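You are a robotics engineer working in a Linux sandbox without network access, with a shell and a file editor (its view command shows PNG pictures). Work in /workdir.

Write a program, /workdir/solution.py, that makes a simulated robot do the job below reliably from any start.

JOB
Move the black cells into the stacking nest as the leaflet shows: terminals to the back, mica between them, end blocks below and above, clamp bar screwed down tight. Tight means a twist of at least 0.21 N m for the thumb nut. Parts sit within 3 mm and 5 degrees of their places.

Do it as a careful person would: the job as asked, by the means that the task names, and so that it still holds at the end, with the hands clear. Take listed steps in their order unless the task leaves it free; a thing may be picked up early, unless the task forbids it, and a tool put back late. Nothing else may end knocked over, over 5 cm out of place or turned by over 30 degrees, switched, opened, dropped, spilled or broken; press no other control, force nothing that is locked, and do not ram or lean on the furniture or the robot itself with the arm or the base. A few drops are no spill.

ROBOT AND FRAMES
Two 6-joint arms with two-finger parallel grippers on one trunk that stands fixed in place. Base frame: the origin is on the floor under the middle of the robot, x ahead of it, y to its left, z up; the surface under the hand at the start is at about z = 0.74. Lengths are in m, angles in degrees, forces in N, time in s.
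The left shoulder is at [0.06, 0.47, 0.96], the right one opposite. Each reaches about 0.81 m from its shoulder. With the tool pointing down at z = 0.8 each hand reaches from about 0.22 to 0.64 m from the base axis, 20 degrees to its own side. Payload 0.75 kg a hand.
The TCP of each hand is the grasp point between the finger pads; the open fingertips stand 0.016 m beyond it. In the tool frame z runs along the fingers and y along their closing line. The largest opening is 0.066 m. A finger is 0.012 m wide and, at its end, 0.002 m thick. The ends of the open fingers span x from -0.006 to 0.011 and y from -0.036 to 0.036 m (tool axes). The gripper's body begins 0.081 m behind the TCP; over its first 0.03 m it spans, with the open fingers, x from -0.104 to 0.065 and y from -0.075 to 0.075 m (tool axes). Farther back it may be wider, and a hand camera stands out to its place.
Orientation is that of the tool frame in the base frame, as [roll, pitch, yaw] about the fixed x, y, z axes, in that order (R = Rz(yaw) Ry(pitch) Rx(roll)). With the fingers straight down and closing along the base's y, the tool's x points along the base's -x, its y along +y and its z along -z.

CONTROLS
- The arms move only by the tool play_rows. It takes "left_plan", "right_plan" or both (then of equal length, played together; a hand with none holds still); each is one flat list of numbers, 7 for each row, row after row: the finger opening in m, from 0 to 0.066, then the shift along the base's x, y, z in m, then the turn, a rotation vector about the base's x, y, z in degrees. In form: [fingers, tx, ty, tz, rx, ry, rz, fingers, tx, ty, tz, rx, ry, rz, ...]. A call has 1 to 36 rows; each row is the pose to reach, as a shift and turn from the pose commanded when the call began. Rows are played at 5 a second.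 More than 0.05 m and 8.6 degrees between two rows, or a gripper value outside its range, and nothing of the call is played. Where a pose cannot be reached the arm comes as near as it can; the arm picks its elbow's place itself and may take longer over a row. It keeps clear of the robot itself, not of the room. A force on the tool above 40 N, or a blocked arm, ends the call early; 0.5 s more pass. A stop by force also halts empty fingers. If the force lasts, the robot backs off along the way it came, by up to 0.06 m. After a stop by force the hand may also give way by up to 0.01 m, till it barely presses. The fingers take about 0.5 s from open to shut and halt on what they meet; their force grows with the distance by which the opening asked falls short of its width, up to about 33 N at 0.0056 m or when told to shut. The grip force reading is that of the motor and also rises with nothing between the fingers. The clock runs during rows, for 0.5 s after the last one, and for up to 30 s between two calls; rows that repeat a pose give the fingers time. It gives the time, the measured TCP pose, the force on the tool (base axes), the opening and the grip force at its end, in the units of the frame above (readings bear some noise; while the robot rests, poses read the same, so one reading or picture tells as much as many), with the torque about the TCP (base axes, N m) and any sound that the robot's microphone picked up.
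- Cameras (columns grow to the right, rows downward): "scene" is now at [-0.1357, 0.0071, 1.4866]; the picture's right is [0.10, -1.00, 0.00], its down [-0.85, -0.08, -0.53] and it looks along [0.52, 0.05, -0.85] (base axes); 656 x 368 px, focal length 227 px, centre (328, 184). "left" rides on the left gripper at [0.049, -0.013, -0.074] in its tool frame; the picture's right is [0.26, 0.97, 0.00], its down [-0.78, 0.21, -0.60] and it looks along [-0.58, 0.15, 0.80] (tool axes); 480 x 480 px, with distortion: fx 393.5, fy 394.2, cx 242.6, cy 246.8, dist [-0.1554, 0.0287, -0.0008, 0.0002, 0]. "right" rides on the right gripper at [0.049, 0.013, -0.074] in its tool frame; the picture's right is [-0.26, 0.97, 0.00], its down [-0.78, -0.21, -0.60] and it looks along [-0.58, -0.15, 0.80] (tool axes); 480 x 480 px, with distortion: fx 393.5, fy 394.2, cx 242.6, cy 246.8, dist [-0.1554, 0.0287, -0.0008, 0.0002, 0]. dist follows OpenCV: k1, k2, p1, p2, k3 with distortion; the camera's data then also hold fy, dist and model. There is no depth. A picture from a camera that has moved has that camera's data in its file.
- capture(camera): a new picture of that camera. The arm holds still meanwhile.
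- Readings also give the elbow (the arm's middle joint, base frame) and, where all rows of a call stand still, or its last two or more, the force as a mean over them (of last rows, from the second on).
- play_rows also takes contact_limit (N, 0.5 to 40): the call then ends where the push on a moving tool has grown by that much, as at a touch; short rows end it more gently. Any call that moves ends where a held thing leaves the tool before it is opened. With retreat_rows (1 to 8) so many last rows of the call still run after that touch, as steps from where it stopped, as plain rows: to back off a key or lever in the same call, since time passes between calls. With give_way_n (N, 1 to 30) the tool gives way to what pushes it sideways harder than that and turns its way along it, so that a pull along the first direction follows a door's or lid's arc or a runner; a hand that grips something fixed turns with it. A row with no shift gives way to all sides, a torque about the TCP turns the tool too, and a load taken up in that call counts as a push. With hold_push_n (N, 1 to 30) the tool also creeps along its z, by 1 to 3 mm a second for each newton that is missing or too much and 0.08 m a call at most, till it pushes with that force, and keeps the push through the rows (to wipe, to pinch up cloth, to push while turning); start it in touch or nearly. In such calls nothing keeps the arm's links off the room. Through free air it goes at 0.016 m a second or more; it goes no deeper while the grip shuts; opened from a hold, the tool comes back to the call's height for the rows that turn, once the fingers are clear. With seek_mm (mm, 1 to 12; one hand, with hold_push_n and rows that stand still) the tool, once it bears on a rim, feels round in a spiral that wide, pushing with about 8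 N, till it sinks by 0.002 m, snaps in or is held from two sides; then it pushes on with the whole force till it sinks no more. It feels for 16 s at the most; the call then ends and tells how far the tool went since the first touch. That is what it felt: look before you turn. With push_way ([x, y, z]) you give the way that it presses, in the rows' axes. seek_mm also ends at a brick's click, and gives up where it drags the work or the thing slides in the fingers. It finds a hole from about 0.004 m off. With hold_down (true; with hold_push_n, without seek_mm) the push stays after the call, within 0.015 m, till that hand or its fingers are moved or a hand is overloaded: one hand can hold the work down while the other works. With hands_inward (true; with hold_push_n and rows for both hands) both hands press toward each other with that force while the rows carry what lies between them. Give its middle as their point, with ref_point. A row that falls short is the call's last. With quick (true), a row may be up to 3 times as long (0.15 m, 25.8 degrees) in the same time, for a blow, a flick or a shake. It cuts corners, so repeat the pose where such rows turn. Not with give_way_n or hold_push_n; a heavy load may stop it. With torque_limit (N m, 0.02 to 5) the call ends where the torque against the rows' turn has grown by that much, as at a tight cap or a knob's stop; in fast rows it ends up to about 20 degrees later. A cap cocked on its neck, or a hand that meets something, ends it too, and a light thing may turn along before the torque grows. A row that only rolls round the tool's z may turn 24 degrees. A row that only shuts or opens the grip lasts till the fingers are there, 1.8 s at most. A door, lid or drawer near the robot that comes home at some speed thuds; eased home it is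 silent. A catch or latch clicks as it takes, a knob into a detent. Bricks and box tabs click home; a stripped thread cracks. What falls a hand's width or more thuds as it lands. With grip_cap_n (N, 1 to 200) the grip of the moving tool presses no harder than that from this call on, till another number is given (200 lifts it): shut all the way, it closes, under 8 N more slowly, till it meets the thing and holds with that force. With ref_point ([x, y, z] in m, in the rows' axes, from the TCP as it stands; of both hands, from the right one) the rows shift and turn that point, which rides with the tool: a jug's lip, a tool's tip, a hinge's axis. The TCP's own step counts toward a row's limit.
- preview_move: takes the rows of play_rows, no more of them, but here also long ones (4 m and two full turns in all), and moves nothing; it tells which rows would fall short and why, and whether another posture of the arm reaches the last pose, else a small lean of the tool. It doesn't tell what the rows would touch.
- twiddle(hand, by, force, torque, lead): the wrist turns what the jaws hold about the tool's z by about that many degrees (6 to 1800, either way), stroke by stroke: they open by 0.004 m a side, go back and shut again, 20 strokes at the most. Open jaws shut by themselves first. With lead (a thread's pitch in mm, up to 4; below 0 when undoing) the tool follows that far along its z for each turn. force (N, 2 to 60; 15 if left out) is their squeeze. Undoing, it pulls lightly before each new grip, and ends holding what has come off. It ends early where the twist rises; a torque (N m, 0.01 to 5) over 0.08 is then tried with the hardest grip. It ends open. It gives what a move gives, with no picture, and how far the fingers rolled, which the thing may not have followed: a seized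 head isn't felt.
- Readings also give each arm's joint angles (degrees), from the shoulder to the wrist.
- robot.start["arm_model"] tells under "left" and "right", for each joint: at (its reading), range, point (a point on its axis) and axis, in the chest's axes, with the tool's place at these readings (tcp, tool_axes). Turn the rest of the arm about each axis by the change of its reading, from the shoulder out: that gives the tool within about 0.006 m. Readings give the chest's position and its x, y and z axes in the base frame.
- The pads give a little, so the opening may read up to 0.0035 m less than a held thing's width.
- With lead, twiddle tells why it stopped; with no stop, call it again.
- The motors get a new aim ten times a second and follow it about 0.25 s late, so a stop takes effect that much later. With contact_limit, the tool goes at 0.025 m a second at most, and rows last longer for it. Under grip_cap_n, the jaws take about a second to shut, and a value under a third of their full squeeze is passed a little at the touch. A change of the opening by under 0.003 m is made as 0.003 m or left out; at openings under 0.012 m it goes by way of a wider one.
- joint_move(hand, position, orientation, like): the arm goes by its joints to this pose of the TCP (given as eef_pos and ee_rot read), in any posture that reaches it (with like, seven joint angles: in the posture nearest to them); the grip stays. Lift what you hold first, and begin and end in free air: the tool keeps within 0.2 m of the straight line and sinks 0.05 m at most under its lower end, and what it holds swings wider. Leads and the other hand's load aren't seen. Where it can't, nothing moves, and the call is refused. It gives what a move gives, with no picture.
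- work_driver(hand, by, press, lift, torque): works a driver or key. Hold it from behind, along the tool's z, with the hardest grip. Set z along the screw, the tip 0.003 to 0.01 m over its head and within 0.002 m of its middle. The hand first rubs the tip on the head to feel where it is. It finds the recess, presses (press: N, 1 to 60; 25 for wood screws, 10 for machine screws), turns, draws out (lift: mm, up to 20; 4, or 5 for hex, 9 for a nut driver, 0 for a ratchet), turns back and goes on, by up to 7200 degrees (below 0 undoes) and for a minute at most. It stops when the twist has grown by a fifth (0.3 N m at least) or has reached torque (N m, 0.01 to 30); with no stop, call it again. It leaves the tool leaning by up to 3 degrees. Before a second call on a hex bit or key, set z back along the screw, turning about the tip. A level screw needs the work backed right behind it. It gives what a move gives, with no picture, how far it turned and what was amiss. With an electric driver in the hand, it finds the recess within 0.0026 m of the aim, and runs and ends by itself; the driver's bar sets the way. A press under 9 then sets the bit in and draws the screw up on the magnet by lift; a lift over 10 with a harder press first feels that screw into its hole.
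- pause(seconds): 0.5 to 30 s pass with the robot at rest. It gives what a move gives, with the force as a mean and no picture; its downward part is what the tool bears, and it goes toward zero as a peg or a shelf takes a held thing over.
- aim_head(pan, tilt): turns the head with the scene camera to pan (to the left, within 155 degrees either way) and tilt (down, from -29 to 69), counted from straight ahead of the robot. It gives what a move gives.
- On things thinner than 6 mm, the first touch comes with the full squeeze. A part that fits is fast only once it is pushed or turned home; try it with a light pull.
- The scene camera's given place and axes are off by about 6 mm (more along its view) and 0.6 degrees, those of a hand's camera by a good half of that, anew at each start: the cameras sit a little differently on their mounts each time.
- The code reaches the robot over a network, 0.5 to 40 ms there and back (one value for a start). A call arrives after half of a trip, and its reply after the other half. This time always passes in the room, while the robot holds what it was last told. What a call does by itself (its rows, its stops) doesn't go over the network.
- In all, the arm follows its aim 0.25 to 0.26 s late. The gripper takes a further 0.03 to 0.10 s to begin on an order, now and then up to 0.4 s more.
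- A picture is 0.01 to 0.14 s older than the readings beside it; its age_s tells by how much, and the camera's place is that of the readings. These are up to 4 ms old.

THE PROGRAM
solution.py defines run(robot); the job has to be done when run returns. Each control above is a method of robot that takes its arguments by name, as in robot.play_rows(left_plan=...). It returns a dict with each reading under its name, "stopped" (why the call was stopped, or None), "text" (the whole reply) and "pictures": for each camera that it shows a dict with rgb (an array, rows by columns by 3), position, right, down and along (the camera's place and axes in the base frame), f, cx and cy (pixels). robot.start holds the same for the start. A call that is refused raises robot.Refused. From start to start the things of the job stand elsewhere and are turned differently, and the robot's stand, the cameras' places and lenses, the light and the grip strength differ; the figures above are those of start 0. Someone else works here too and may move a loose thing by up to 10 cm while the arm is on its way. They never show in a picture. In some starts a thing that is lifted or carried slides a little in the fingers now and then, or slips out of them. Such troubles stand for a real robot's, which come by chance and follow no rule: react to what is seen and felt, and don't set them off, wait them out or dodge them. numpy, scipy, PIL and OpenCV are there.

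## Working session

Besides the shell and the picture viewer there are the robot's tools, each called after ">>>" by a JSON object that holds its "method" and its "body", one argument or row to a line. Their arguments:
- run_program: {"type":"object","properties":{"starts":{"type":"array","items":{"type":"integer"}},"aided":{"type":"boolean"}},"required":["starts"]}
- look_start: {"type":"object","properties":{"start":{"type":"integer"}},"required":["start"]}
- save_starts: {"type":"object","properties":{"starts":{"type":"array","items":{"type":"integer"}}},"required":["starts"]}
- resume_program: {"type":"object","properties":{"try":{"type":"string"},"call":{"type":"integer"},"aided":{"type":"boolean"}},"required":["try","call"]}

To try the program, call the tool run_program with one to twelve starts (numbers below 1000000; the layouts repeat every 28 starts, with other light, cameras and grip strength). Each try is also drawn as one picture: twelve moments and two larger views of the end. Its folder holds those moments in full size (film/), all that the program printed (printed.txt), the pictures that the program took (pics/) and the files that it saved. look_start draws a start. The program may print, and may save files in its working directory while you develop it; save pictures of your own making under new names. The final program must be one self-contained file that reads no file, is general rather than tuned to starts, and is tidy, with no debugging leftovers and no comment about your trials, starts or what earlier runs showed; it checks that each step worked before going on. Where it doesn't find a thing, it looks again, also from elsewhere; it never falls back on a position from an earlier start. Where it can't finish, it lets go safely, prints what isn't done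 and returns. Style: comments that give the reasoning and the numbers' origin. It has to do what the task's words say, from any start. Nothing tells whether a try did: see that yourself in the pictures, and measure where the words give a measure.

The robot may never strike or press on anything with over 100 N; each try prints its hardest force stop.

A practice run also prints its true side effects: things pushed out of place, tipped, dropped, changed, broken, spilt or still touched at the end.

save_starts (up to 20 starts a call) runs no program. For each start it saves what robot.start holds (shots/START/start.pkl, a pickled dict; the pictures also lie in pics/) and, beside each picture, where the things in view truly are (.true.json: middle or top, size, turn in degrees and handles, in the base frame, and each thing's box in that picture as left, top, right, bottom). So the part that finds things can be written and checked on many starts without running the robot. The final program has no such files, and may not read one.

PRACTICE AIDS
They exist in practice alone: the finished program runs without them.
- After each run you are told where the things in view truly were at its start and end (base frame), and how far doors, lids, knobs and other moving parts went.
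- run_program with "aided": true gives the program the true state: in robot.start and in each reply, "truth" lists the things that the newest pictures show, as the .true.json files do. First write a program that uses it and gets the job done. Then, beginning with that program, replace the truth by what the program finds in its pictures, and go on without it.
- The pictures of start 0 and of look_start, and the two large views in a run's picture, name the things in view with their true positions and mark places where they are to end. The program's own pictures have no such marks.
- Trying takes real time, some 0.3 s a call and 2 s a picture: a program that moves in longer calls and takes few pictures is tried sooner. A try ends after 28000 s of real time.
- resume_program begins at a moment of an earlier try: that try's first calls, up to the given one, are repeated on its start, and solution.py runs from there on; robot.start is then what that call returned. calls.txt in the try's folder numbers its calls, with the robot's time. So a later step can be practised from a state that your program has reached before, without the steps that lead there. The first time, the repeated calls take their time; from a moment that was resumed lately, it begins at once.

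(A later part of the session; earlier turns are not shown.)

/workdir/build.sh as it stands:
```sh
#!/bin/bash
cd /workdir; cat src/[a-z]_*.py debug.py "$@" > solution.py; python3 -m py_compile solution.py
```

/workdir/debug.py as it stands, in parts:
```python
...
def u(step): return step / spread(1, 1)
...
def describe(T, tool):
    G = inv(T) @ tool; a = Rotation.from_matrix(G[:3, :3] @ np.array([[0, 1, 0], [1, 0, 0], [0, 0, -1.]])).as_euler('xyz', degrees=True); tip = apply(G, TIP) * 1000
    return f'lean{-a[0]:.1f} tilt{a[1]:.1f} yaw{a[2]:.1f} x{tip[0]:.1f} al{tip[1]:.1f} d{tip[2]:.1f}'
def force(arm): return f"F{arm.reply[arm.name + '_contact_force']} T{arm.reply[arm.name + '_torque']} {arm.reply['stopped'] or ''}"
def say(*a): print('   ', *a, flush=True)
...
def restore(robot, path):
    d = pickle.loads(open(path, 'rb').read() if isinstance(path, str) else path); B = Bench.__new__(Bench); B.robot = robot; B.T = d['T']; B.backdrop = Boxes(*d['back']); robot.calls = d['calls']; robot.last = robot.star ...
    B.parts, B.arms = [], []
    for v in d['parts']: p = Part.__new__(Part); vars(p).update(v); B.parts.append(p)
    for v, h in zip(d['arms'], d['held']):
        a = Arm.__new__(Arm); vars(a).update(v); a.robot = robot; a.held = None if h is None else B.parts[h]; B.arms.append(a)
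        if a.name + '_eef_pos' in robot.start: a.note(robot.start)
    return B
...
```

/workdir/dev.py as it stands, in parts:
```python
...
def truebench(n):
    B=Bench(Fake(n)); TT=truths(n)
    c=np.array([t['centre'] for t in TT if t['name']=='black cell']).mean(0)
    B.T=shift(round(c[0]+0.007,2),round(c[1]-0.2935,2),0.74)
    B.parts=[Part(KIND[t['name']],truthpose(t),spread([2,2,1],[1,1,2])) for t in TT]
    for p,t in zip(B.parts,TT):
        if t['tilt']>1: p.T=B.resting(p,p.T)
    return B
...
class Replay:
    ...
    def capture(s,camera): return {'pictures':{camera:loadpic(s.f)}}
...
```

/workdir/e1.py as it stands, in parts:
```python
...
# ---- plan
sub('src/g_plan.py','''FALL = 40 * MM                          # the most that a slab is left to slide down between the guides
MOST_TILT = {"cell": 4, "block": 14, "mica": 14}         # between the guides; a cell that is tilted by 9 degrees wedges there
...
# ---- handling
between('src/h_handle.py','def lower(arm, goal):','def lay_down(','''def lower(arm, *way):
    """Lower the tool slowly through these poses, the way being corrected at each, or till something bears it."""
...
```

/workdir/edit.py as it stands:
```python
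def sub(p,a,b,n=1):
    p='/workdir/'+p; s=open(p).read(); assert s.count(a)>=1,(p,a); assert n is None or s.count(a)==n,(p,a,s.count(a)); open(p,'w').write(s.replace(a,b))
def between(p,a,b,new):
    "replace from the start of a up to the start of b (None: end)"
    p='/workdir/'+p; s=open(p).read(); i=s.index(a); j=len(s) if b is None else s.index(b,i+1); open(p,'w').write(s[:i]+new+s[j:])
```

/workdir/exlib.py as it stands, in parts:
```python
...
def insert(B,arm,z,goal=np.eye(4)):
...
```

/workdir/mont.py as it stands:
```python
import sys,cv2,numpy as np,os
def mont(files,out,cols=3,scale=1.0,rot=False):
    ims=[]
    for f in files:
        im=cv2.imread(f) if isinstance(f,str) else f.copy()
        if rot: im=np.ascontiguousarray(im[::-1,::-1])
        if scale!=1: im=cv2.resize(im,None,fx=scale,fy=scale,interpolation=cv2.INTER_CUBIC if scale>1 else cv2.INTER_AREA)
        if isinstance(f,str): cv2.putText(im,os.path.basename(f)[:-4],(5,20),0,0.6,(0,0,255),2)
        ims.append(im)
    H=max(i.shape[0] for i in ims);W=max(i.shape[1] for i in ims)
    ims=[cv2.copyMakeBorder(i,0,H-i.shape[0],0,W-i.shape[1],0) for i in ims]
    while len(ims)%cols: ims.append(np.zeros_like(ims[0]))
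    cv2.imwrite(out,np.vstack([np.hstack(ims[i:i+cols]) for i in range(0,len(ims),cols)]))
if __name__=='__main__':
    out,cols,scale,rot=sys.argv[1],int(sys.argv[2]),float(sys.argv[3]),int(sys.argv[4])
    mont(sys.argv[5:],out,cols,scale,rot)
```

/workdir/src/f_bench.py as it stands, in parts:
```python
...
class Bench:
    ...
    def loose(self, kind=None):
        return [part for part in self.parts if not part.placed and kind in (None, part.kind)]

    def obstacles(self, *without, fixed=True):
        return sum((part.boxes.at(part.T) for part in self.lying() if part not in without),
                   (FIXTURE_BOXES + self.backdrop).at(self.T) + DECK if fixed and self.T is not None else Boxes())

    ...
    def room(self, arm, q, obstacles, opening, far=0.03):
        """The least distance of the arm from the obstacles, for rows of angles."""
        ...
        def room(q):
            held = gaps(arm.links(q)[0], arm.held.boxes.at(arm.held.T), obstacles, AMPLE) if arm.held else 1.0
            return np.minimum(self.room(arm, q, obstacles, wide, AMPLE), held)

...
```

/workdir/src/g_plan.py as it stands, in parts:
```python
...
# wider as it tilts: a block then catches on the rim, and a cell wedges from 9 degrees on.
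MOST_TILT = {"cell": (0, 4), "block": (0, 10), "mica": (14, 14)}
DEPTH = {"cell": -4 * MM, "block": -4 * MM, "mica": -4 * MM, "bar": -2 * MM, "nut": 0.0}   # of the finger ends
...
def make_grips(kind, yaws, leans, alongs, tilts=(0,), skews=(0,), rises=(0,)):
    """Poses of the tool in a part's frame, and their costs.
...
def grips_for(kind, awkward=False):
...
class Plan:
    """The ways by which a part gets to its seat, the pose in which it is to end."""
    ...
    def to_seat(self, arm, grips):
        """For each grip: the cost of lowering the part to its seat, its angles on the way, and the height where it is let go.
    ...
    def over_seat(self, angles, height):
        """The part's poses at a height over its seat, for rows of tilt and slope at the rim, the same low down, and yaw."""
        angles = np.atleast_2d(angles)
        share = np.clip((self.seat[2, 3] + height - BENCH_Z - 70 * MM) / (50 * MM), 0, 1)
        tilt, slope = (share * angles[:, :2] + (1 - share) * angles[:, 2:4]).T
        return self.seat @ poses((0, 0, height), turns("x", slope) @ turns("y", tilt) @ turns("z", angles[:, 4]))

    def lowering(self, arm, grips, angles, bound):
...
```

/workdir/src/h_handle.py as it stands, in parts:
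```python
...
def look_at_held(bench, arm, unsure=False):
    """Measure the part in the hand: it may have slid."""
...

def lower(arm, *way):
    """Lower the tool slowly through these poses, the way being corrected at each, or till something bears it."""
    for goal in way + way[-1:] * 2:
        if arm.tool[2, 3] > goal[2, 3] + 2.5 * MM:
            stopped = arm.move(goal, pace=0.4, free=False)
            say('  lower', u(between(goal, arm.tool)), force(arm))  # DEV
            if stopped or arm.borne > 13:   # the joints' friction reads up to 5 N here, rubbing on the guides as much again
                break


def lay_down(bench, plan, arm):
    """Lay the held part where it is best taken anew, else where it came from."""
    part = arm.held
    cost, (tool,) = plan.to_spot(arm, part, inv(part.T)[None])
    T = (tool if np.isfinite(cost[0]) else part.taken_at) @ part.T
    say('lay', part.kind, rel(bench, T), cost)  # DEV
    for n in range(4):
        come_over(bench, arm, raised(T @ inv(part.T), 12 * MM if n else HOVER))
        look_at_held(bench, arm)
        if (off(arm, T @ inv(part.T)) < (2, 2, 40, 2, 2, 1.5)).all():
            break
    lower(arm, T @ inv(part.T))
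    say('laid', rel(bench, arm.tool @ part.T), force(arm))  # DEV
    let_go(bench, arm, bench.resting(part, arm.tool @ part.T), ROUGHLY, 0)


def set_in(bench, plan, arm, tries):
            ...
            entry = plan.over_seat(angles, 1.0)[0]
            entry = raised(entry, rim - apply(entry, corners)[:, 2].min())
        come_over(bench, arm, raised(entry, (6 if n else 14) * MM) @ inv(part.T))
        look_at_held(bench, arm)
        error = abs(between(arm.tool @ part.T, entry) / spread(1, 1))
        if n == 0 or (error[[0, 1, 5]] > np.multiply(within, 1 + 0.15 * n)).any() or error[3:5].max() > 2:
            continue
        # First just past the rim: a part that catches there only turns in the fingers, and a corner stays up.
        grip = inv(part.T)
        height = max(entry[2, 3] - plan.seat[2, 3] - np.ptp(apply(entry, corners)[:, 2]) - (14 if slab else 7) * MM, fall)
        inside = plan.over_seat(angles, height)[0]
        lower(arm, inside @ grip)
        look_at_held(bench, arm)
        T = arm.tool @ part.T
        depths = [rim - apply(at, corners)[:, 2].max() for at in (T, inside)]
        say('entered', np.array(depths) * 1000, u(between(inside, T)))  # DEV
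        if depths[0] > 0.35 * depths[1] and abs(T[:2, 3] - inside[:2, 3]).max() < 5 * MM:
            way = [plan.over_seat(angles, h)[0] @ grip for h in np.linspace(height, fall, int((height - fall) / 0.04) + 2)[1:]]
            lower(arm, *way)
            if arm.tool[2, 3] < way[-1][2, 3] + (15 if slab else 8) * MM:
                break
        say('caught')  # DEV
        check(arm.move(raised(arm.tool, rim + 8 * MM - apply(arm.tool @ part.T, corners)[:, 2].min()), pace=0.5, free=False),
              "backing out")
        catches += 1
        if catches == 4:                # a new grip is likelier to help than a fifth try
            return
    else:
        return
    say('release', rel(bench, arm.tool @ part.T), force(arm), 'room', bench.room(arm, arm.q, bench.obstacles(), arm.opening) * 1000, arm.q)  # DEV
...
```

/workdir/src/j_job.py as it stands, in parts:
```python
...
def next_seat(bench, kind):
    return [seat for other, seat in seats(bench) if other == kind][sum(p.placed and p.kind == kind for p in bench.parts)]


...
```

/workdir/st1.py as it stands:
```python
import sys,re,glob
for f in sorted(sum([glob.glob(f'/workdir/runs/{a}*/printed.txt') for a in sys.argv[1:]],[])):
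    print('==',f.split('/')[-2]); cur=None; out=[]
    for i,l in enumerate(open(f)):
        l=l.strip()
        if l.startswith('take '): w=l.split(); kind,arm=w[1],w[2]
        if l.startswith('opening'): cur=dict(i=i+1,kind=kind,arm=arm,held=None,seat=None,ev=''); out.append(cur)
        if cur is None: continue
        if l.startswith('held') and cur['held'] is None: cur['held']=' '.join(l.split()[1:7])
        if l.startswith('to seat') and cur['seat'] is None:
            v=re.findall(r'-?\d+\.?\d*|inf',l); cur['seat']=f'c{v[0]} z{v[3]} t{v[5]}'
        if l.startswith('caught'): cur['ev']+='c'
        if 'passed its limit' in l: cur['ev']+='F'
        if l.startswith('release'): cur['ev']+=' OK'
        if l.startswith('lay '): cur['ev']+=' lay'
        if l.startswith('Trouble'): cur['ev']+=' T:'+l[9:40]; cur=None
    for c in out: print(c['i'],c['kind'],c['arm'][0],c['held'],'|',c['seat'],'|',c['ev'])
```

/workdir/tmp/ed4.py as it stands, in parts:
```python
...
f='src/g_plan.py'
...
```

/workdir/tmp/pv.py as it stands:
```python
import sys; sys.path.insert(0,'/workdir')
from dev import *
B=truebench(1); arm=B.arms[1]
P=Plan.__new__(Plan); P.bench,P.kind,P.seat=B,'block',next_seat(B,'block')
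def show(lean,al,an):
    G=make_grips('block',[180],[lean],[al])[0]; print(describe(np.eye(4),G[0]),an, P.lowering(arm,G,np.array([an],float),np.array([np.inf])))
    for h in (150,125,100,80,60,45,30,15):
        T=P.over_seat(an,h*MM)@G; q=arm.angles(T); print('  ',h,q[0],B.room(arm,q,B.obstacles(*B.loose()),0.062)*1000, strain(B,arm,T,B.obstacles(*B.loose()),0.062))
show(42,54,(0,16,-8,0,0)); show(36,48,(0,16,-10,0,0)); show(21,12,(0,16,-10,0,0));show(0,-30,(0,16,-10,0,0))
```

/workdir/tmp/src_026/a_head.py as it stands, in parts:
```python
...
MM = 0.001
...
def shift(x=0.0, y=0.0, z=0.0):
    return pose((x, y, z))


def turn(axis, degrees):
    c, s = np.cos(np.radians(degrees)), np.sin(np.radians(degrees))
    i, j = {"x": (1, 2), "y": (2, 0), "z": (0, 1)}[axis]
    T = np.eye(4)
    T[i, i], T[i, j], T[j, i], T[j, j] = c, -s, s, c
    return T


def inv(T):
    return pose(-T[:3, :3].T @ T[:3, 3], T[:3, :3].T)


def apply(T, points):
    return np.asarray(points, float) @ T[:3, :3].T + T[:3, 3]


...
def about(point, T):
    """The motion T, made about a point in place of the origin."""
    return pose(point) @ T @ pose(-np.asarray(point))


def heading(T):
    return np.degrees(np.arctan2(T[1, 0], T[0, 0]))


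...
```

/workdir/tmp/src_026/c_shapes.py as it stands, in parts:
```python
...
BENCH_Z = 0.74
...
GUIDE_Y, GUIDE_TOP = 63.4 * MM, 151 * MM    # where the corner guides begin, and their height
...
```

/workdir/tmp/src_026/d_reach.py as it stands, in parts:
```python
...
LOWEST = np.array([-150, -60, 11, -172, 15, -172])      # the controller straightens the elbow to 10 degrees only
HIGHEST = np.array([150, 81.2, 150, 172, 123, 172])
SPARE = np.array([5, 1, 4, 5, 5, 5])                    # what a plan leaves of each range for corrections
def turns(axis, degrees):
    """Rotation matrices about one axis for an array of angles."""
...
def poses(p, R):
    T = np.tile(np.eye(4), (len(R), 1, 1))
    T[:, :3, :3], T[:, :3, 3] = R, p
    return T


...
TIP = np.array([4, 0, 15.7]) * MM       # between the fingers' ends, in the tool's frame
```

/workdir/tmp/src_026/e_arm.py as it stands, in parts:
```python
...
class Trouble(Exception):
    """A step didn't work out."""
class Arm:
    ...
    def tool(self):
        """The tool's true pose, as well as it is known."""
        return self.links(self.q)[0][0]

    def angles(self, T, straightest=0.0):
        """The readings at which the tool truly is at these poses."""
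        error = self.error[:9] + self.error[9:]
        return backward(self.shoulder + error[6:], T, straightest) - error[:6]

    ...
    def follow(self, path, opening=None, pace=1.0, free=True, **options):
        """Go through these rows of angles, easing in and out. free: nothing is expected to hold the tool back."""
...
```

```bash
cd /workdir && python3 - <<'E'
from edit import *
sub('src/g_plan.py','''        share = np.clip((self.seat[2, 3] + height - BENCH_Z - 70 * MM) / (50 * MM), 0, 1)
''','''        share = np.clip(1 + (self.seat[2, 3] + height - BENCH_Z - GUIDE_TOP) / (55 * MM), 0, 1)
''')
between('src/h_handle.py','def lower(arm, *way):','def lay_down(','''def lower(arm, way):
    """Lower the tool slowly along a row of poses, or till something bears it. After nine of them the way is corrected."""
    for _ in range(len(way) // 9 + 3):
        ahead = way[way[:, 2, 3] < arm.tool[2, 3] - 2.5 * MM][:9]
        # The joints' friction reads up to 5 N here, rubbing on the guides as much again.
        if not len(ahead) or arm.follow(arm.angles(ahead), pace=0.4, free=False) or arm.borne > 13:
            break
        say('  lower', u(between(ahead[-1], arm.tool)), force(arm))  # DEV


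''')
sub('src/h_handle.py','    lower(arm, T @ inv(part.T))\n','    lower(arm, T[None] @ inv(part.T))\n')
between('src/h_handle.py',"        grip = inv(part.T)\n","        say('caught')",'''        grip, top = inv(part.T), entry[2, 3] - plan.seat[2, 3]
        way = np.concatenate([plan.over_seat(angles, h) for h in np.linspace(top, fall, int((top - fall) / (5 * MM)) + 2)])
        depths = rim - (way[:, 2, :3] @ corners.T).max(1) - way[:, 2, 3]
        inside = min(np.searchsorted(depths, (12 if slab else 5) * MM), len(way) - 1)
        lower(arm, way[:inside + 1] @ grip)
        look_at_held(bench, arm)
        T = arm.tool @ part.T
        say('entered', round(1000 * (rim - apply(T, corners)[:, 2].max())), round(1000 * depths[inside]), u(between(way[inside], T)))  # DEV
        if rim - apply(T, corners)[:, 2].max() > 0.35 * depths[inside] and abs(T - way[inside])[:2, 3].max() < 5 * MM:
            lower(arm, way[inside:] @ grip)
            if arm.tool[2, 3] < (way[-1] @ grip)[2, 3] + (15 if slab else 8) * MM:
                break
''')
E
sed -i '/^show(42/d' tmp/pv.py; cat >> tmp/pv.py <<'E'
for kind,arm in(('block',B.arms[1]),('cell',B.arms[0])):
    P.kind,P.seat=kind,next_seat(B,kind)
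    g,e=grips_for(kind); c,an,f=P.to_seat(arm,g); print(np.isfinite(c).sum())
    for k in np.argsort(c)[:20:2 if kind=='block' else 1]: print(describe(np.eye(4),g[k]),round(c[k],1),an[k],round(f[k]*1000))
    b=B.loose('block')[0]; b.T,b.placed=P.seat,True
E
python3 tmp/pv.py
```

```text
22
lean39.0 tilt0.0 yaw180.0 x0.0 al54.0 d-4.0 8.4 [  0.  16. -10.   0.   0.] 21
lean33.0 tilt0.0 yaw180.0 x0.0 al48.0 d-4.0 8.8 [  0.  16. -10.   0.   0.] 17
lean36.0 tilt0.0 yaw0.0 x0.0 al-54.0 d-4.0 8.9 [ -0.  16.  -5.   8. 180.] 25
lean42.0 tilt0.0 yaw180.0 x0.0 al54.0 d-4.0 9.7 [  0.   8. -10.   0.   0.] 25
lean45.0 tilt0.0 yaw180.0 x0.0 al54.0 d-4.0 10.2 [-0.  8. -5.  0.  0.] 37
lean15.0 tilt0.0 yaw0.0 x0.0 al24.0 d-4.0 11.2 [  0.  16. -10.   0. 180.] 57
lean18.0 tilt0.0 yaw180.0 x0.0 al-18.0 d-4.0 12.0 [  0.  16. -10.   0.   0.] 57
lean12.0 tilt0.0 yaw0.0 x0.0 al24.0 d-4.0 12.1 [  0.  16. -10.   0. 180.] 53
lean48.0 tilt0.0 yaw0.0 x0.0 al-54.0 d-4.0 12.2 [  0.   8. -10.   0. 180.] 45
lean-12.0 tilt0.0 yaw0.0 x0.0 al-18.0 d-4.0 12.8 [  0.  16. -10.   0.   0.] 57
32
lean39.0 tilt0.0 yaw0.0 x2.0 al-54.0 d-4.0 9.0 [  0. -16.  -4.  -8.   0.] 25
lean39.0 tilt0.0 yaw0.0 x2.0 al-42.0 d-4.0 9.1 [ 0. -8.  0. -8.  0.] 29
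lean36.0 tilt0.0 yaw0.0 x2.0 al-54.0 d-4.0 9.2 [  0. -16.  -4.  -8.   0.] 17
lean48.0 tilt0.0 yaw0.0 x2.0 al-42.0 d-4.0 9.5 [0. 0. 0. 0. 0.] 41
lean45.0 tilt0.0 yaw0.0 x2.0 al-54.0 d-4.0 9.6 [ 0. -8. -4.  0.  0.] 25
lean45.0 tilt0.0 yaw0.0 x2.0 al-42.0 d-4.0 9.7 [ 0. -8.  0.  0.  0.] 25
lean42.0 tilt0.0 yaw0.0 x2.0 al-48.0 d-4.0 10.1 [ 0. -8.  0. -8.  0.] 37
lean48.0 tilt0.0 yaw0.0 x2.0 al-48.0 d-4.0 10.2 [ 0. -8.  0.  0.  0.] 33
lean48.0 tilt0.0 yaw0.0 x2.0 al-54.0 d-4.0 10.2 [ 0. -8. -4.  0.  0.] 37
lean39.0 tilt0.0 yaw0.0 x2.0 al-48.0 d-4.0 10.3 [  0. -16.   0.  -8.   0.] 25
lean-30.0 tilt0.0 yaw180.0 x0.0 al-12.0 d-4.0 10.4 [ 0. -8. -4.  0.  0.] 57
lean-24.0 tilt0.0 yaw180.0 x0.0 al6.0 d-4.0 10.4 [ 0. -8. -4.  0.  0.] 57
lean36.0 tilt0.0 yaw0.0 x2.0 al-48.0 d-4.0 10.4 [  0. -16.   0. -16.   0.] 41
lean36.0 tilt0.0 yaw0.0 x2.0 al-42.0 d-4.0 10.4 [  0. -16.   0.  -8.   0.] 21
lean-18.0 tilt0.0 yaw180.0 x0.0 al-6.0 d-4.0 10.6 [  0. -16.  -4.  -8.   0.] 49
lean42.0 tilt0.0 yaw0.0 x2.0 al-42.0 d-4.0 10.7 [ 0. -8.  0. -8.  0.] 45
lean42.0 tilt0.0 yaw0.0 x2.0 al-54.0 d-4.0 10.7 [ -0. -16.  -2.  -8.   0.] 37
lean-21.0 tilt0.0 yaw180.0 x0.0 al-12.0 d-4.0 10.8 [  0. -16.  -4.  -8.   0.] 57
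lean-27.0 tilt0.0 yaw180.0 x0.0 al-6.0 d-4.0 11.0 [ 0. -8. -4.  0.  0.] 57
lean-21.0 tilt0.0 yaw180.0 x0.0 al6.0 d-4.0 11.2 [  0. -16.  -4.   0.   0.] 57
```

```bash
cd /workdir && cat > tmp/pw.py <<'E'
import sys; sys.path.insert(0,'/workdir')
from dev import *
B=truebench(1); arm=B.arms[1]; ob=B.obstacles(*B.loose())
leans=np.arange(-70,71,2.)
for tilt in (0,4,10):
  print('tilt',tilt,' rows: tip z; cols: tip y; entry: lean range with elbow>22 and room>5 (c: camera near side, h: housing near side)')
  for z in (170,150,130,110,95,80,65,50,35):
    line=f'{z:4d}'
    for y in (-50,-25,0,25,40,54):
        s=''
        for yaw in (0,180):
            G=make_grips('block',[yaw],leans,[0])[0]
            G=turns('y',np.full(len(G),-tilt)); G=None
            R=turns('x',leans)@turns('y',np.full(len(leans),-tilt))@turns('z',np.full(len(leans),yaw))@np.array([[0,1,0],[1,0,0],[0,0,-1.]])
            T=B.T@poses(np.array([0,y,z])*MM-R@TIP,R); q=arm.angles(T)
            ok=((q>LOWEST+SPARE)&(q<HIGHEST-SPARE)).all(1)&(q[:,2]>22)&(B.room(arm,q,ob,0.062)>5*MM)
            if ok.any(): s+=f"{'c' if R[len(R)//2,1,0]<0 else 'h'}{leans[ok].min():.0f}-{leans[ok].max():.0f} "
        line+=f' |{s:16s}'
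    print(line)
E
python3 tmp/pw.py
```

```text
tilt 0  rows: tip z; cols: tip y; entry: lean range with elbow>22 and room>5 (c: camera near side, h: housing near side)
 170 |h24-70 c26-70    |h30-70 c32-70    |h36-60 c38-54    |h42-66 c46-54    |h48-48 c50-64    |c54-64          
 150 |h22-36 c24-42    |h28-52 c30-60    |h34-48 c36-42    |h42-56 c44-46    |c48-54           |c52-54          
 130 |                 |h26-28 c28-34    |h32-38           |h40-48 c42-42    |                 |                
 110 |                 |                 |h32-32           |                 |                 |                
  95 |                 |                 |                 |                 |                 |                
  80 |                 |                 |                 |                 |                 |                
  65 |                 |                 |                 |                 |                 |                
  50 |                 |                 |                 |                 |                 |                
  35 |                 |                 |                 |                 |                 |                
tilt 4  rows: tip z; cols: tip y; entry: lean range with elbow>22 and room>5 (c: camera near side, h: housing near side)
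 170 |h18-70 c20-70    |h24-70 c26-70    |h32-60 c34-56    |h38-66 c40-64    |h42-48 c44-64    |c48-68          
 150 |h16-34 c18-42    |h22-50 c26-58    |h30-48 c32-42    |h36-56 c38-54    |c42-54           |c46-54          
 130 |                 |h22-26 c24-30    |h28-38 c30-34    |h34-48 c36-42    |c40-42           |c46-48          
 110 |                 |                 |h26-32 c28-34    |                 |                 |c44-48          
  95 |                 |                 |                 |                 |                 |c44-48          
  80 |                 |                 |                 |                 |                 |c44-48          
  65 |                 |                 |                 |                 |                 |c44-46          
  50 |                 |                 |                 |                 |                 |                
  35 |                 |                 |                 |                 |                 |                
tilt 10  rows: tip z; cols: tip y; entry: lean range with elbow>22 and room>5 (c: camera near side, h: housing near side)
 170 |h12-70 c14-70    |h18-70 c20-70    |h24-60 c26-70    |h30-66 c32-64    |h34-50 c36-62    |h38-42 c40-70   
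 150 |h10-24 c12-28    |h16-52 c18-62    |h22-48 c24-64    |h30-56 c32-52    |h34-40 c36-52    |c40-56          
 130 |                 |h14-30 c16-38    |h22-38 c24-50    |h28-46 c30-40    |c34-42           |c38-54          
 110 |                 |c16-18           |h20-32 c22-38    |h26-26 c28-28    |c32-32           |c36-54          
  95 |                 |c14-14           |h18-22           |                 |                 |c36-54          
  80 |                 |                 |                 |                 |                 |c36-50          
  65 |                 |                 |                 |                 |                 |c36-46          
  50 |                 |                 |                 |                 |                 |c36-40          
  35 |                 |                 |                 |                 |                 |c36-38          
```

```bash
cd /workdir && cat > ex30.py <<'E'
def run(robot):
    r = robot.capture(camera='right'); TT = r['truth']; TT = TT['things'] if isinstance(TT, dict) else TT
    print([t for t in TT if t['name'] == 'end block'])
    r = robot.capture(camera='scene'); TT = r['truth']; TT = TT['things'] if isinstance(TT, dict) else TT
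    print([t for t in TT if t['name'] == 'end block'])
E
./build.sh ex30.py; python3 - <<'E'
import sys; sys.path.insert(0,'/workdir')
from dev import *
B=restore(Replay(None),'runs/026_start45/ck143.pkl'); print(B.T[:3,3]*1000,heading(B.T))
E
```

```text
[537.5   2.6 740. ] 0.07185682254350632
```

>>> {"method": "resume_program", "body": {
  "try": "026_start45",
  "call": 180,
  "aided": true
}}

```text
start 45: the program ran to its end; ended at 368 s after 2 calls; force stops 0; side effects: st end1 is still touched; picture: runs/028_start45/film.png
truly, at the start (base frame, m): end block middle [0.376, -0.217, 0.756], turned -80.0 degrees; black cell middle [0.435, 0.207, 0.763], turned -90.0 degrees; mica strip middle [0.39, -0.385, 0.751], turned -89.0 degrees; black cell middle [0.521, 0.207, 0.763], turned 90.0 degrees; mica strip middle [0.478, -0.211, 0.751], turned -85.0 degrees; black cell middle [0.615, 0.207, 0.763], turned -90.0 degrees; mica strip middle [0.476, -0.389, 0.751], turned -90.0 degrees; black cell middle [0.435, 0.38, 0.763], turned -90.0 degrees; mica strip middle [0.56, -0.21, 0.751], turned -90.0 degrees; black cell middle [0.525, 0.38, 0.763], turned -90.0 degrees; mica strip middle [0.567, -0.379, 0.751], turned -88.0 degrees; black cell middle [0.611, 0.38, 0.763], turned 90.0 degrees; end block middle [0.637, -0.208, 0.756], turned -93.0 degrees; clamp bar middle [0.4, -0.006, 0.746], turned -86.0 degrees; thumb nut middle [0.64, -0.076, 0.749], turned 153.0 degrees; thumb nut middle [0.355, 0.178, 0.749], turned 72.0 degrees
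truly, at the end (base frame, m): end block middle [0.53, 0.001, 0.768], turned -90.0 degrees; black cell middle [0.435, 0.207, 0.763], turned -90.0 degrees; mica strip middle [0.39, -0.385, 0.751], turned -89.0 degrees; black cell middle [0.521, 0.207, 0.763], turned 90.0 degrees; mica strip middle [0.478, -0.211, 0.751], turned -85.0 degrees; black cell middle [0.615, 0.207, 0.763], turned -90.0 degrees; mica strip middle [0.476, -0.389, 0.751], turned -90.0 degrees; black cell middle [0.435, 0.38, 0.763], turned -90.0 degrees; mica strip middle [0.56, -0.21, 0.751], turned -90.0 degrees; black cell middle [0.525, 0.38, 0.763], turned -90.0 degrees; mica strip middle [0.567, -0.379, 0.751], turned -88.0 degrees; black cell middle [0.611, 0.38, 0.763], turned 90.0 degrees; end block middle [0.529, -0.001, 0.886], turned 89.0 degrees; clamp bar middle [0.4, -0.006, 0.746], turned -86.0 degrees; thumb nut middle [0.344, -0.063, 0.749], turned 40.0 degrees; thumb nut middle [0.355, 0.178, 0.749], turned 72.0 degrees
[{'name': 'end block', 'centre': [0.53, 0.001, 0.768], 'size': [0.148, 0.052, 0.012], 'yaw': -90.0, 'tilt': 0, 'foot_top_z': [0.762, 0.774]}, {'name': 'end block', 'centre': [0.529, -0.001, 0.886], 'size': [0.148, 0.052, 0.012], 'yaw': 89.0, 'tilt': 13, 'foot_top_z': [0.866, 0.905]}]
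[{'name': 'end block', 'centre': [0.53, 0.001, 0.768], 'size': [0.148, 0.052, 0.012], 'yaw': -90.0, 'tilt': 0, 'foot_top_z': [0.762, 0.774]}, {'name': 'end block', 'centre': [0.529, -0.001, 0.886], 'size': [0.148, 0.052, 0.012], 'yaw': 89.0, 'tilt': 13, 'foot_top_z': [0.866, 0.905]}]
```

```bash
cd /workdir && python3 - <<'E'
from edit import *
sub('src/g_plan.py','{"cell": (0, 4), "block": (0, 10), "mica": (14, 14)}','{"cell": (4, 6), "block": (4, 10), "mica": (14, 14)}')
sub('src/g_plan.py','''        return self.seat @ poses((0, 0, height), turns("x", slope) @ turns("y", tilt) @ turns("z", angles[:, 4]))
''','''        # The lower end of a sloping slab comes in first; it keeps farther from its guides, as it is out of the camera's sight.
        return self.seat @ poses(np.outer(share * slope, (0, 0.15 * MM, 0)) + (0, 0, height),
                                 turns("x", slope) @ turns("y", tilt) @ turns("z", angles[:, 4]))
''')
E
sed -i '/^for kind,arm in/,$d' tmp/pv.py; cat >> tmp/pv.py <<'E'
rng=np.random.default_rng(0)
for kind,arm in(('block',B.arms[1]),('cell',B.arms[0]),('mica',B.arms[1]),('cell',B.arms[0])):
    P=Plan(B,kind,next_seat(B,kind)); g=P.grips
    c,an,f=P.to_seat(arm,g); print(kind,np.isfinite(c).sum())
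    for k in np.argsort(P.direct[arm]+P.effort)[:6:1 if kind=='cell' else 2]:
        cs=[P.to_seat(arm,(shift(0,rng.normal()*2*MM,rng.normal()*1.5*MM)@about(apply(g[k],TIP),turn('x',rng.normal()*1.5))@g[k])[None])[0][0] for _ in range(8)]
        print(describe(np.eye(4),g[k]),round(c[k],1),an[k],round(f[k]*1000),np.array(cs))
    b=B.loose(kind)[0]; b.T,b.placed=P.seat,True
E
python3 tmp/pv.py
```

```text
block 30
lean36.0 tilt0.0 yaw180.0 x0.0 al48.0 d-4.0 7.8 [ -4.   8. -10.   0.   0.] 9 [10.3  8.1  7.7  inf  inf  inf  7.5  7.5]
lean30.0 tilt0.0 yaw0.0 x0.0 al-48.0 d-4.0 8.0 [ -4.  16. -10.   8. 180.] 16 [inf 7.9 7.6 7.9 8.4 9.3 inf inf]
lean39.0 tilt0.0 yaw180.0 x0.0 al54.0 d-4.0 8.1 [ -4.  16. -10.   0.   0.] 21 [inf 8.1 7.8 inf 8.4 7.7 inf 8.3]
cell 55
lean36.0 tilt0.0 yaw0.0 x2.0 al-54.0 d-4.0 7.8 [ -4. -16.  -6.  -8.   0.] 14 [8.3 inf 7.7 inf inf 8.3 7.7 inf]
lean45.0 tilt0.0 yaw0.0 x2.0 al-54.0 d-4.0 8.6 [-4. -8. -6.  0.  0.] 25 [9.3 inf 8.6 inf inf 8.6 8.4 8.2]
lean33.0 tilt0.0 yaw0.0 x2.0 al-54.0 d-4.0 8.9 [ -4. -16.  -6.  -8.   0.] 14 [8.3 inf inf inf 8.2 8.3 inf 8.2]
lean-24.0 tilt0.0 yaw180.0 x0.0 al-6.0 d-4.0 9.6 [-4. -8. -6.  0.  0.] 49 [10.4 10.4  9.6  9.9 10.4 10.   9.9 10.2]
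lean39.0 tilt0.0 yaw0.0 x2.0 al-54.0 d-4.0 8.8 [ -4. -16.  -6.  -8.   0.] 25 [8.3 8.1 8.2 8.3 9.9 8.3 8.2 inf]
lean42.0 tilt0.0 yaw0.0 x2.0 al-54.0 d-4.0 8.8 [-4. -8. -6.  0.  0.] 13 [ 8.4 10.7  8.9  inf  8.6  inf  7.9  8.2]
mica 390
lean36.0 tilt0.0 yaw0.0 x0.0 al-48.0 d-4.0 4.8 [-14.   0. -14.   0. 180.] 13 [5.5 inf 4.5 5.6 5.  4.5 5.2 5.2]
lean30.0 tilt0.0 yaw180.0 x0.0 al48.0 d-4.0 5.4 [-14.   8. -14.   0.   0.] 13 [5.  4.3 4.6 4.5 4.9 4.8 4.8 4.8]
lean33.0 tilt0.0 yaw0.0 x0.0 al-48.0 d-4.0 5.4 [-14.   0. -14.   0. 180.] 12 [4.7 4.8 6.6 4.9 4.5 5.1 5.3 4.5]
cell 117
lean-24.0 tilt0.0 yaw180.0 x0.0 al-6.0 d-4.0 6.6 [-4. -8. -6.  0.  0.] 33 [6.4 6.7 7.2 7.7 6.7 7.3 7.2 6.8]
lean-24.0 tilt0.0 yaw180.0 x0.0 al0.0 d-4.0 6.9 [-4. -8. -6.  0.  0.] 45 [7.1 7.2 7.  7.4 6.8 6.9 7.4 6.8]
lean-27.0 tilt0.0 yaw180.0 x0.0 al-6.0 d-4.0 7.5 [-4. -8. -6.  0.  0.] 49 [7.2 6.8 7.2 6.6 7.1 7.3 7.4 6.7]
lean-21.0 tilt0.0 yaw180.0 x0.0 al6.0 d-4.0 6.7 [-4. -8. -6.  0.  0.] 41 [6.4 6.9 6.8 6.7 6.4 6.8 6.4 7.4]
lean-21.0 tilt0.0 yaw180.0 x0.0 al-6.0 d-4.0 8.0 [ -2. -16.  -3.  -8.   0.] 49 [6.7 7.4 7.4 6.7 7.8 6.8 6.2 7.1]
lean-18.0 tilt0.0 yaw180.0 x0.0 al0.0 d-4.0 7.7 [ -4. -16.  -6.  -8.   0.] 49 [7.4 7.  7.4 6.9 7.1 6.9 7.5 6.9]
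```

```bash
cd /workdir && cat > ex30.py <<'E'
_n=[0]
def STOP(B):
    _n[0]+=1
    if _n[0]==3: raise Trouble('test')
    return _n[0]>=5
E
sed -i 's/cur\[.seat.\]=f.*/cur["seat"]=" ".join(l.split()[2:])/' st1.py; ./build.sh ex30.py
```

```text
(no output)
```

>>> {"method": "run_program", "body": {
  "starts": [45]
}}

```text
start 45: the program ran to its end; ended at 257 s after 117 calls; force stops 0; side effects: none; picture: runs/029_start45/film.png
truly, at the start (base frame, m): end block middle [0.376, -0.217, 0.756], turned -80.0 degrees; black cell middle [0.435, 0.207, 0.763], turned -90.0 degrees; mica strip middle [0.39, -0.385, 0.751], turned -89.0 degrees; black cell middle [0.521, 0.207, 0.763], turned 90.0 degrees; mica strip middle [0.478, -0.211, 0.751], turned -85.0 degrees; black cell middle [0.615, 0.207, 0.763], turned -90.0 degrees; mica strip middle [0.476, -0.389, 0.751], turned -90.0 degrees; black cell middle [0.435, 0.38, 0.763], turned -90.0 degrees; mica strip middle [0.56, -0.21, 0.751], turned -90.0 degrees; black cell middle [0.525, 0.38, 0.763], turned -90.0 degrees; mica strip middle [0.567, -0.379, 0.751], turned -88.0 degrees; black cell middle [0.611, 0.38, 0.763], turned 90.0 degrees; end block middle [0.637, -0.208, 0.756], turned -93.0 degrees; clamp bar middle [0.4, -0.006, 0.746], turned -86.0 degrees; thumb nut middle [0.64, -0.076, 0.749], turned 153.0 degrees; thumb nut middle [0.355, 0.178, 0.749], turned 72.0 degrees
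truly, at the end (base frame, m): end block middle [0.531, 0.0, 0.768], turned 90.0 degrees; black cell middle [0.435, 0.207, 0.763], turned -90.0 degrees; mica strip middle [0.39, -0.385, 0.751], turned -89.0 degrees; black cell middle [0.521, 0.207, 0.763], turned 90.0 degrees; mica strip middle [0.478, -0.211, 0.751], turned -85.0 degrees; black cell middle [0.615, 0.207, 0.763], turned -90.0 degrees; mica strip middle [0.476, -0.389, 0.751], turned -90.0 degrees; black cell middle [0.435, 0.38, 0.763], turned -90.0 degrees; mica strip middle [0.56, -0.21, 0.751], turned -90.0 degrees; black cell middle [0.525, 0.38, 0.763], turned -90.0 degrees; mica strip middle [0.567, -0.379, 0.751], turned -88.0 degrees; black cell middle [0.611, 0.38, 0.763], turned 90.0 degrees; end block middle [0.637, -0.208, 0.756], turned -93.0 degrees; clamp bar middle [0.4, -0.006, 0.746], turned -86.0 degrees; thumb nut middle [0.344, -0.062, 0.749], turned 41.0 degrees; thumb nut middle [0.355, 0.178, 0.749], turned 72.0 degrees
0.0 al-48.0 d-2.2 off [ 2.   1.2 31.3  2.5  0.4  0.5]
  look30 c91 right fix 80/119 d=[-0.   0.1 -0.   0.  -0.1  0. ] | 109/113 d=[ 0.1  0.3  0.1 -0.2  0.1 -0. ]
    take block right lean33.0 tilt0.0 yaw0.0 x-0.0 al-48.0 d-2.3 off [ 0.   0.6 20.8  0.6  0.   0.2]
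    at grip [-0.   0.9  1.1  0.1 -0.3 -0.4] touch True F[-5.5, -3.5, 5.9] T[0.0, -0.11, -0.05] 
    opening 0.0517 32.1
  look31 c95 right fix 46/71 d=[ 0.1 -0.2  0.1 -0.   0.  -0. ] | 106/126 d=[ 1.  -0.7 -0.2 -0.5 -0.7 -0.8]
    held lean32.1 tilt0.0 yaw-0.9 x-0.1 al-47.9 d-1.8 at [-153.3, -216.3, 47.1, 0.2, -0.4, 9.9] 0.0517
    to seat 6.3 [ -4.  12. -10.   0. 180.] fall 9
  look32 c98 right fix 44/45 d=[-0.4 -0.9 -0.7 -0.2  0.3 -0. ] | 44/68 d=[-0. -0. -0.  0. -0.  0.]
    held lean32.1 tilt0.0 yaw-0.9 x-0.1 al-47.9 d-1.8 at [-1.2, 0.7, 180.1, -11.3, 3.4, 178.9] 0.0517
  look33 c102 right fix 44/44 d=[ 0.2 -0.3  0.3  0.   0.  -0. ] | 36/62 d=[-0.  0. -0.  0. -0.  0.]
    held lean32.1 tilt0.0 yaw-0.9 x-0.1 al-47.9 d-1.9 at [-1.7, 0.4, 177.1, -11.7, 3.4, 179.1] 0.0517
  look34 c105 right fix 44/44 d=[ 0.1 -0.3  0.1  0.   0.1 -0. ] | 42/60 d=[ 0. -0.  0.  0.  0.  0.]
    held lean32.1 tilt0.0 yaw-0.9 x-0.1 al-47.9 d-1.9 at [-0.8, 1.7, 181.7, -11.8, 4.0, 179.0] 0.0517
      lower [ 0.6  0.2 -2.4  0.   0.   0.1] F[2.8, 3.2, 0.4] T[0.06, 0.08, 0.04] 
      lower [ 0.8  0.3  2.   0.3 -0.2 -0. ] F[0.8, 1.0, 0.5] T[0.24, 0.09, 0.18] 
  look35 c108 right fix 64/73 d=[ 0.6 -0.1  1.5 -0.1 -0.2  0.2] | 67/103 d=[ 0.  -0.   0.1 -0.1 -0.1  0. ]
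    held lean32.0 tilt0.1 yaw-0.9 x-0.0 al-47.8 d-1.8 at [0.6, 1.4, 133.3, -7.8, 6.7, 179.3] 0.0517
    entered 11 15 [ 0.6  0.7  3.4  0.3 -0.4  0.2]
      lower [ 2.   0.8  0.5  0.2 -0.8  0.1] F[6.9, 6.3, 1.4] T[-0.12, 0.01, 0.06] 
      lower [ 1.5  0.9  5.5  0.6 -0.6  0.1] F[-1.9, -0.9, 2.7] T[0.01, -0.07, 0.02] 
      lower [ 2.1  1.3  3.4  0.2 -0.3  0.1] F[-1.1, 0.5, 1.6] T[-0.07, 0.0, 0.06] 
      lower [ 1.7  0.9  0.8  0.3 -0.9  0.2] F[17.0, 16.0, -6.9] T[-0.03, -0.09, 0.18] 
    release [2.0, 1.1, 37.5, -0.5, 10.8, -179.9] F[17.0, 16.0, -6.9] T[-0.03, -0.09, 0.18]  room [8.6] [ 43.8  77.9  25.4  21.2  46.3 -61.6]
  look36 c115 right fix 297/348 d=[-1.   0.2 -1.8  0.1 -0.4  0.2] | 28/30 d=[ 0.4  0.6 -1.2  0.1 -0.3 -0.1]
    rests [0.4, 0.6, 26.8, -0.1, 0.3, 179.9] 0.8
CHECKPOINT 1 call 116 t=169.5,250.5 cpu=53
Not done: the nuts aren't both tight. A cell isn't in place. A mica isn't in place. A block isn't in place. A bar isn't in place. A nut isn't in place.
```

```bash
cd /workdir; grep -n "CHECKPOINT\|Trouble\|missing\|not conf" runs/029_start45/printed.txt | cut -c1-150; grep -A20 "Trouble" runs/029_start45/printed.txt | cut -c1-120
```

```text
74:    missing []
75:CHECKPOINT 0 call 22 t=56.1,60.7 cpu=14
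81:Trouble: the fingers didn't get down beside the nut
105:    missing []
106:CHECKPOINT 0 call 47 t=95.7,108.0 cpu=19
122:CHECKPOINT 0 call 66 t=95.7,144.5 cpu=25
123:Trouble: test
148:    missing []
149:CHECKPOINT 0 call 85 t=169.5,181.8 cpu=28
177:CHECKPOINT 1 call 116 t=169.5,250.5 cpu=53
Trouble: the fingers didn't get down beside the nut
      head cell [-97.0, 379.8, 23.3, 0.5, 0.2, -0.2] 96 101
      head cell [-97.0, 206.9, 22.8, 0.1, -0.4, 0.1] 93 95
      head cell [82.7, 207.4, 23.9, -0.3, 1.3, -0.0] 72 85
      head cell [-7.4, 380.6, 23.6, 0.6, 1.4, 0.0] 86 95
      head cell [-7.8, 207.0, 22.8, -0.2, -1.9, -179.7] 77 90
      head cell [82.5, 380.5, 22.9, -0.2, -1.9, -179.8] 58 66
      head mica [-52.2, -210.4, 11.0, -0.2, 0.9, 4.6] 51 51
      head mica [37.4, -379.7, 11.9, -0.0, 1.6, 1.6] 47 48
      head mica [-54.0, -389.6, 11.5, -0.1, 1.7, 0.5] 52 52
      head mica [-140.5, -385.1, 11.0, 0.0, 1.2, 1.0] 60 63
      head mica [30.4, -210.2, 11.5, -0.2, 1.9, -0.5] 50 50
      head block [-154.5, -216.9, 16.8, -1.1, 0.4, 9.6] 53 53
      head block [108.1, -208.5, 14.5, -0.8, -3.0, 178.5] 41 44
      head bar [-129.8, -6.3, 6.1, 0.5, 0.1, 3.6] 62 74
      head nut [-177.5, 176.2, 9.0, -0.0, -0.0, -0.0] 18 19
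      head nut [109.3, -76.0, 9.2, -0.2, 0.5, 1.0] 4 6
  look9 c34 scene fix 317/359 d=[ 6.3  0.  -6.9 -0.2 -0.1  0.1]
  look10 c36 left fix 71/90 d=[ 0.7  0.4 -1.7  0.1 -0.1 -0.1] | 149/169 d=[ 0.1  0.1 -0.   0.3  1.5 -0. ]
  look11 c38 left fix 91/112 d=[ 0.9 -0.1 -3.1  0.1 -0.1  0.3] | 121/123 d=[-0.  -0.1 -0.5  0.3  1.6  0.6]
  look12 c40 left fix 281/313 d=[-0.5  0.5  2.  -0.   0.1 -0.1] | 125/135 d=[ 0.1 -0.2 -0.2 -0.3  1.3 -0.1]
--
Trouble: test
      head cell [-97.0, 380.0, 22.3, 0.5, 1.9, 0.2] 92 100
      head cell [-97.3, 207.1, 23.2, 0.0, 1.2, 0.1] 93 95
      head cell [82.2, 207.1, 24.5, -0.7, 0.7, -0.6] 74 85
      head cell [-7.6, 379.6, 23.7, 0.7, 1.9, 0.1] 84 95
      head cell [-7.5, 206.8, 22.9, -0.4, -2.8, -179.7] 78 90
      head cell [82.8, 380.1, 23.0, -0.5, -1.1, -179.7] 56 66
      head mica [-51.8, -211.0, 10.8, -0.0, 1.7, 4.4] 51 51
      head mica [37.6, -379.0, 11.8, -0.0, 1.7, 1.8] 48 49
      head mica [-53.6, -389.5, 11.2, -0.2, 1.8, 0.5] 52 52
      head mica [-140.1, -385.1, 10.8, -0.1, 1.2, 0.9] 60 61
      head mica [30.4, -210.1, 11.4, -0.3, 1.9, -0.6] 50 50
      head block [-153.6, -217.9, 17.6, -1.6, 0.6, 8.6] 53 54
      head block [108.7, -209.2, 13.0, 0.0, -3.0, 178.1] 31 43
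      head bar [-129.7, -6.2, 5.3, -0.1, -2.4, 3.5] 48 51
      head nut [-174.9, 176.2, 8.9, -0.3, 0.1, -0.0] 19 19
      head nut [-185.2, -60.5, 8.5, -0.1, 0.2, 45.1] 16 20
  look21 c70 scene fix 318/371 d=[ 6.5  0.1 -7.4 -0.2 -0.1  0.1]
  look22 c72 left fix 72/89 d=[-0.4  0.5 -0.3  0.  -0.  -0.1] | 148/168 d=[-0.   0.4 -0.2  0.4  1.2 -0.1]
  look23 c74 left fix 89/109 d=[ 1.  -0.1 -2.   0.1 -0.   0.3] | 122/124 d=[ 0.1 -0.2 -0.7  0.4  1.4  0.2]
  look24 c76 left fix 283/321 d=[-0.7  0.3  2.1 -0.1  0.1 -0.1] | 124/134 d=[ 0.4 -0.5 -0.1 -0.3  1.1 -0.1]
```

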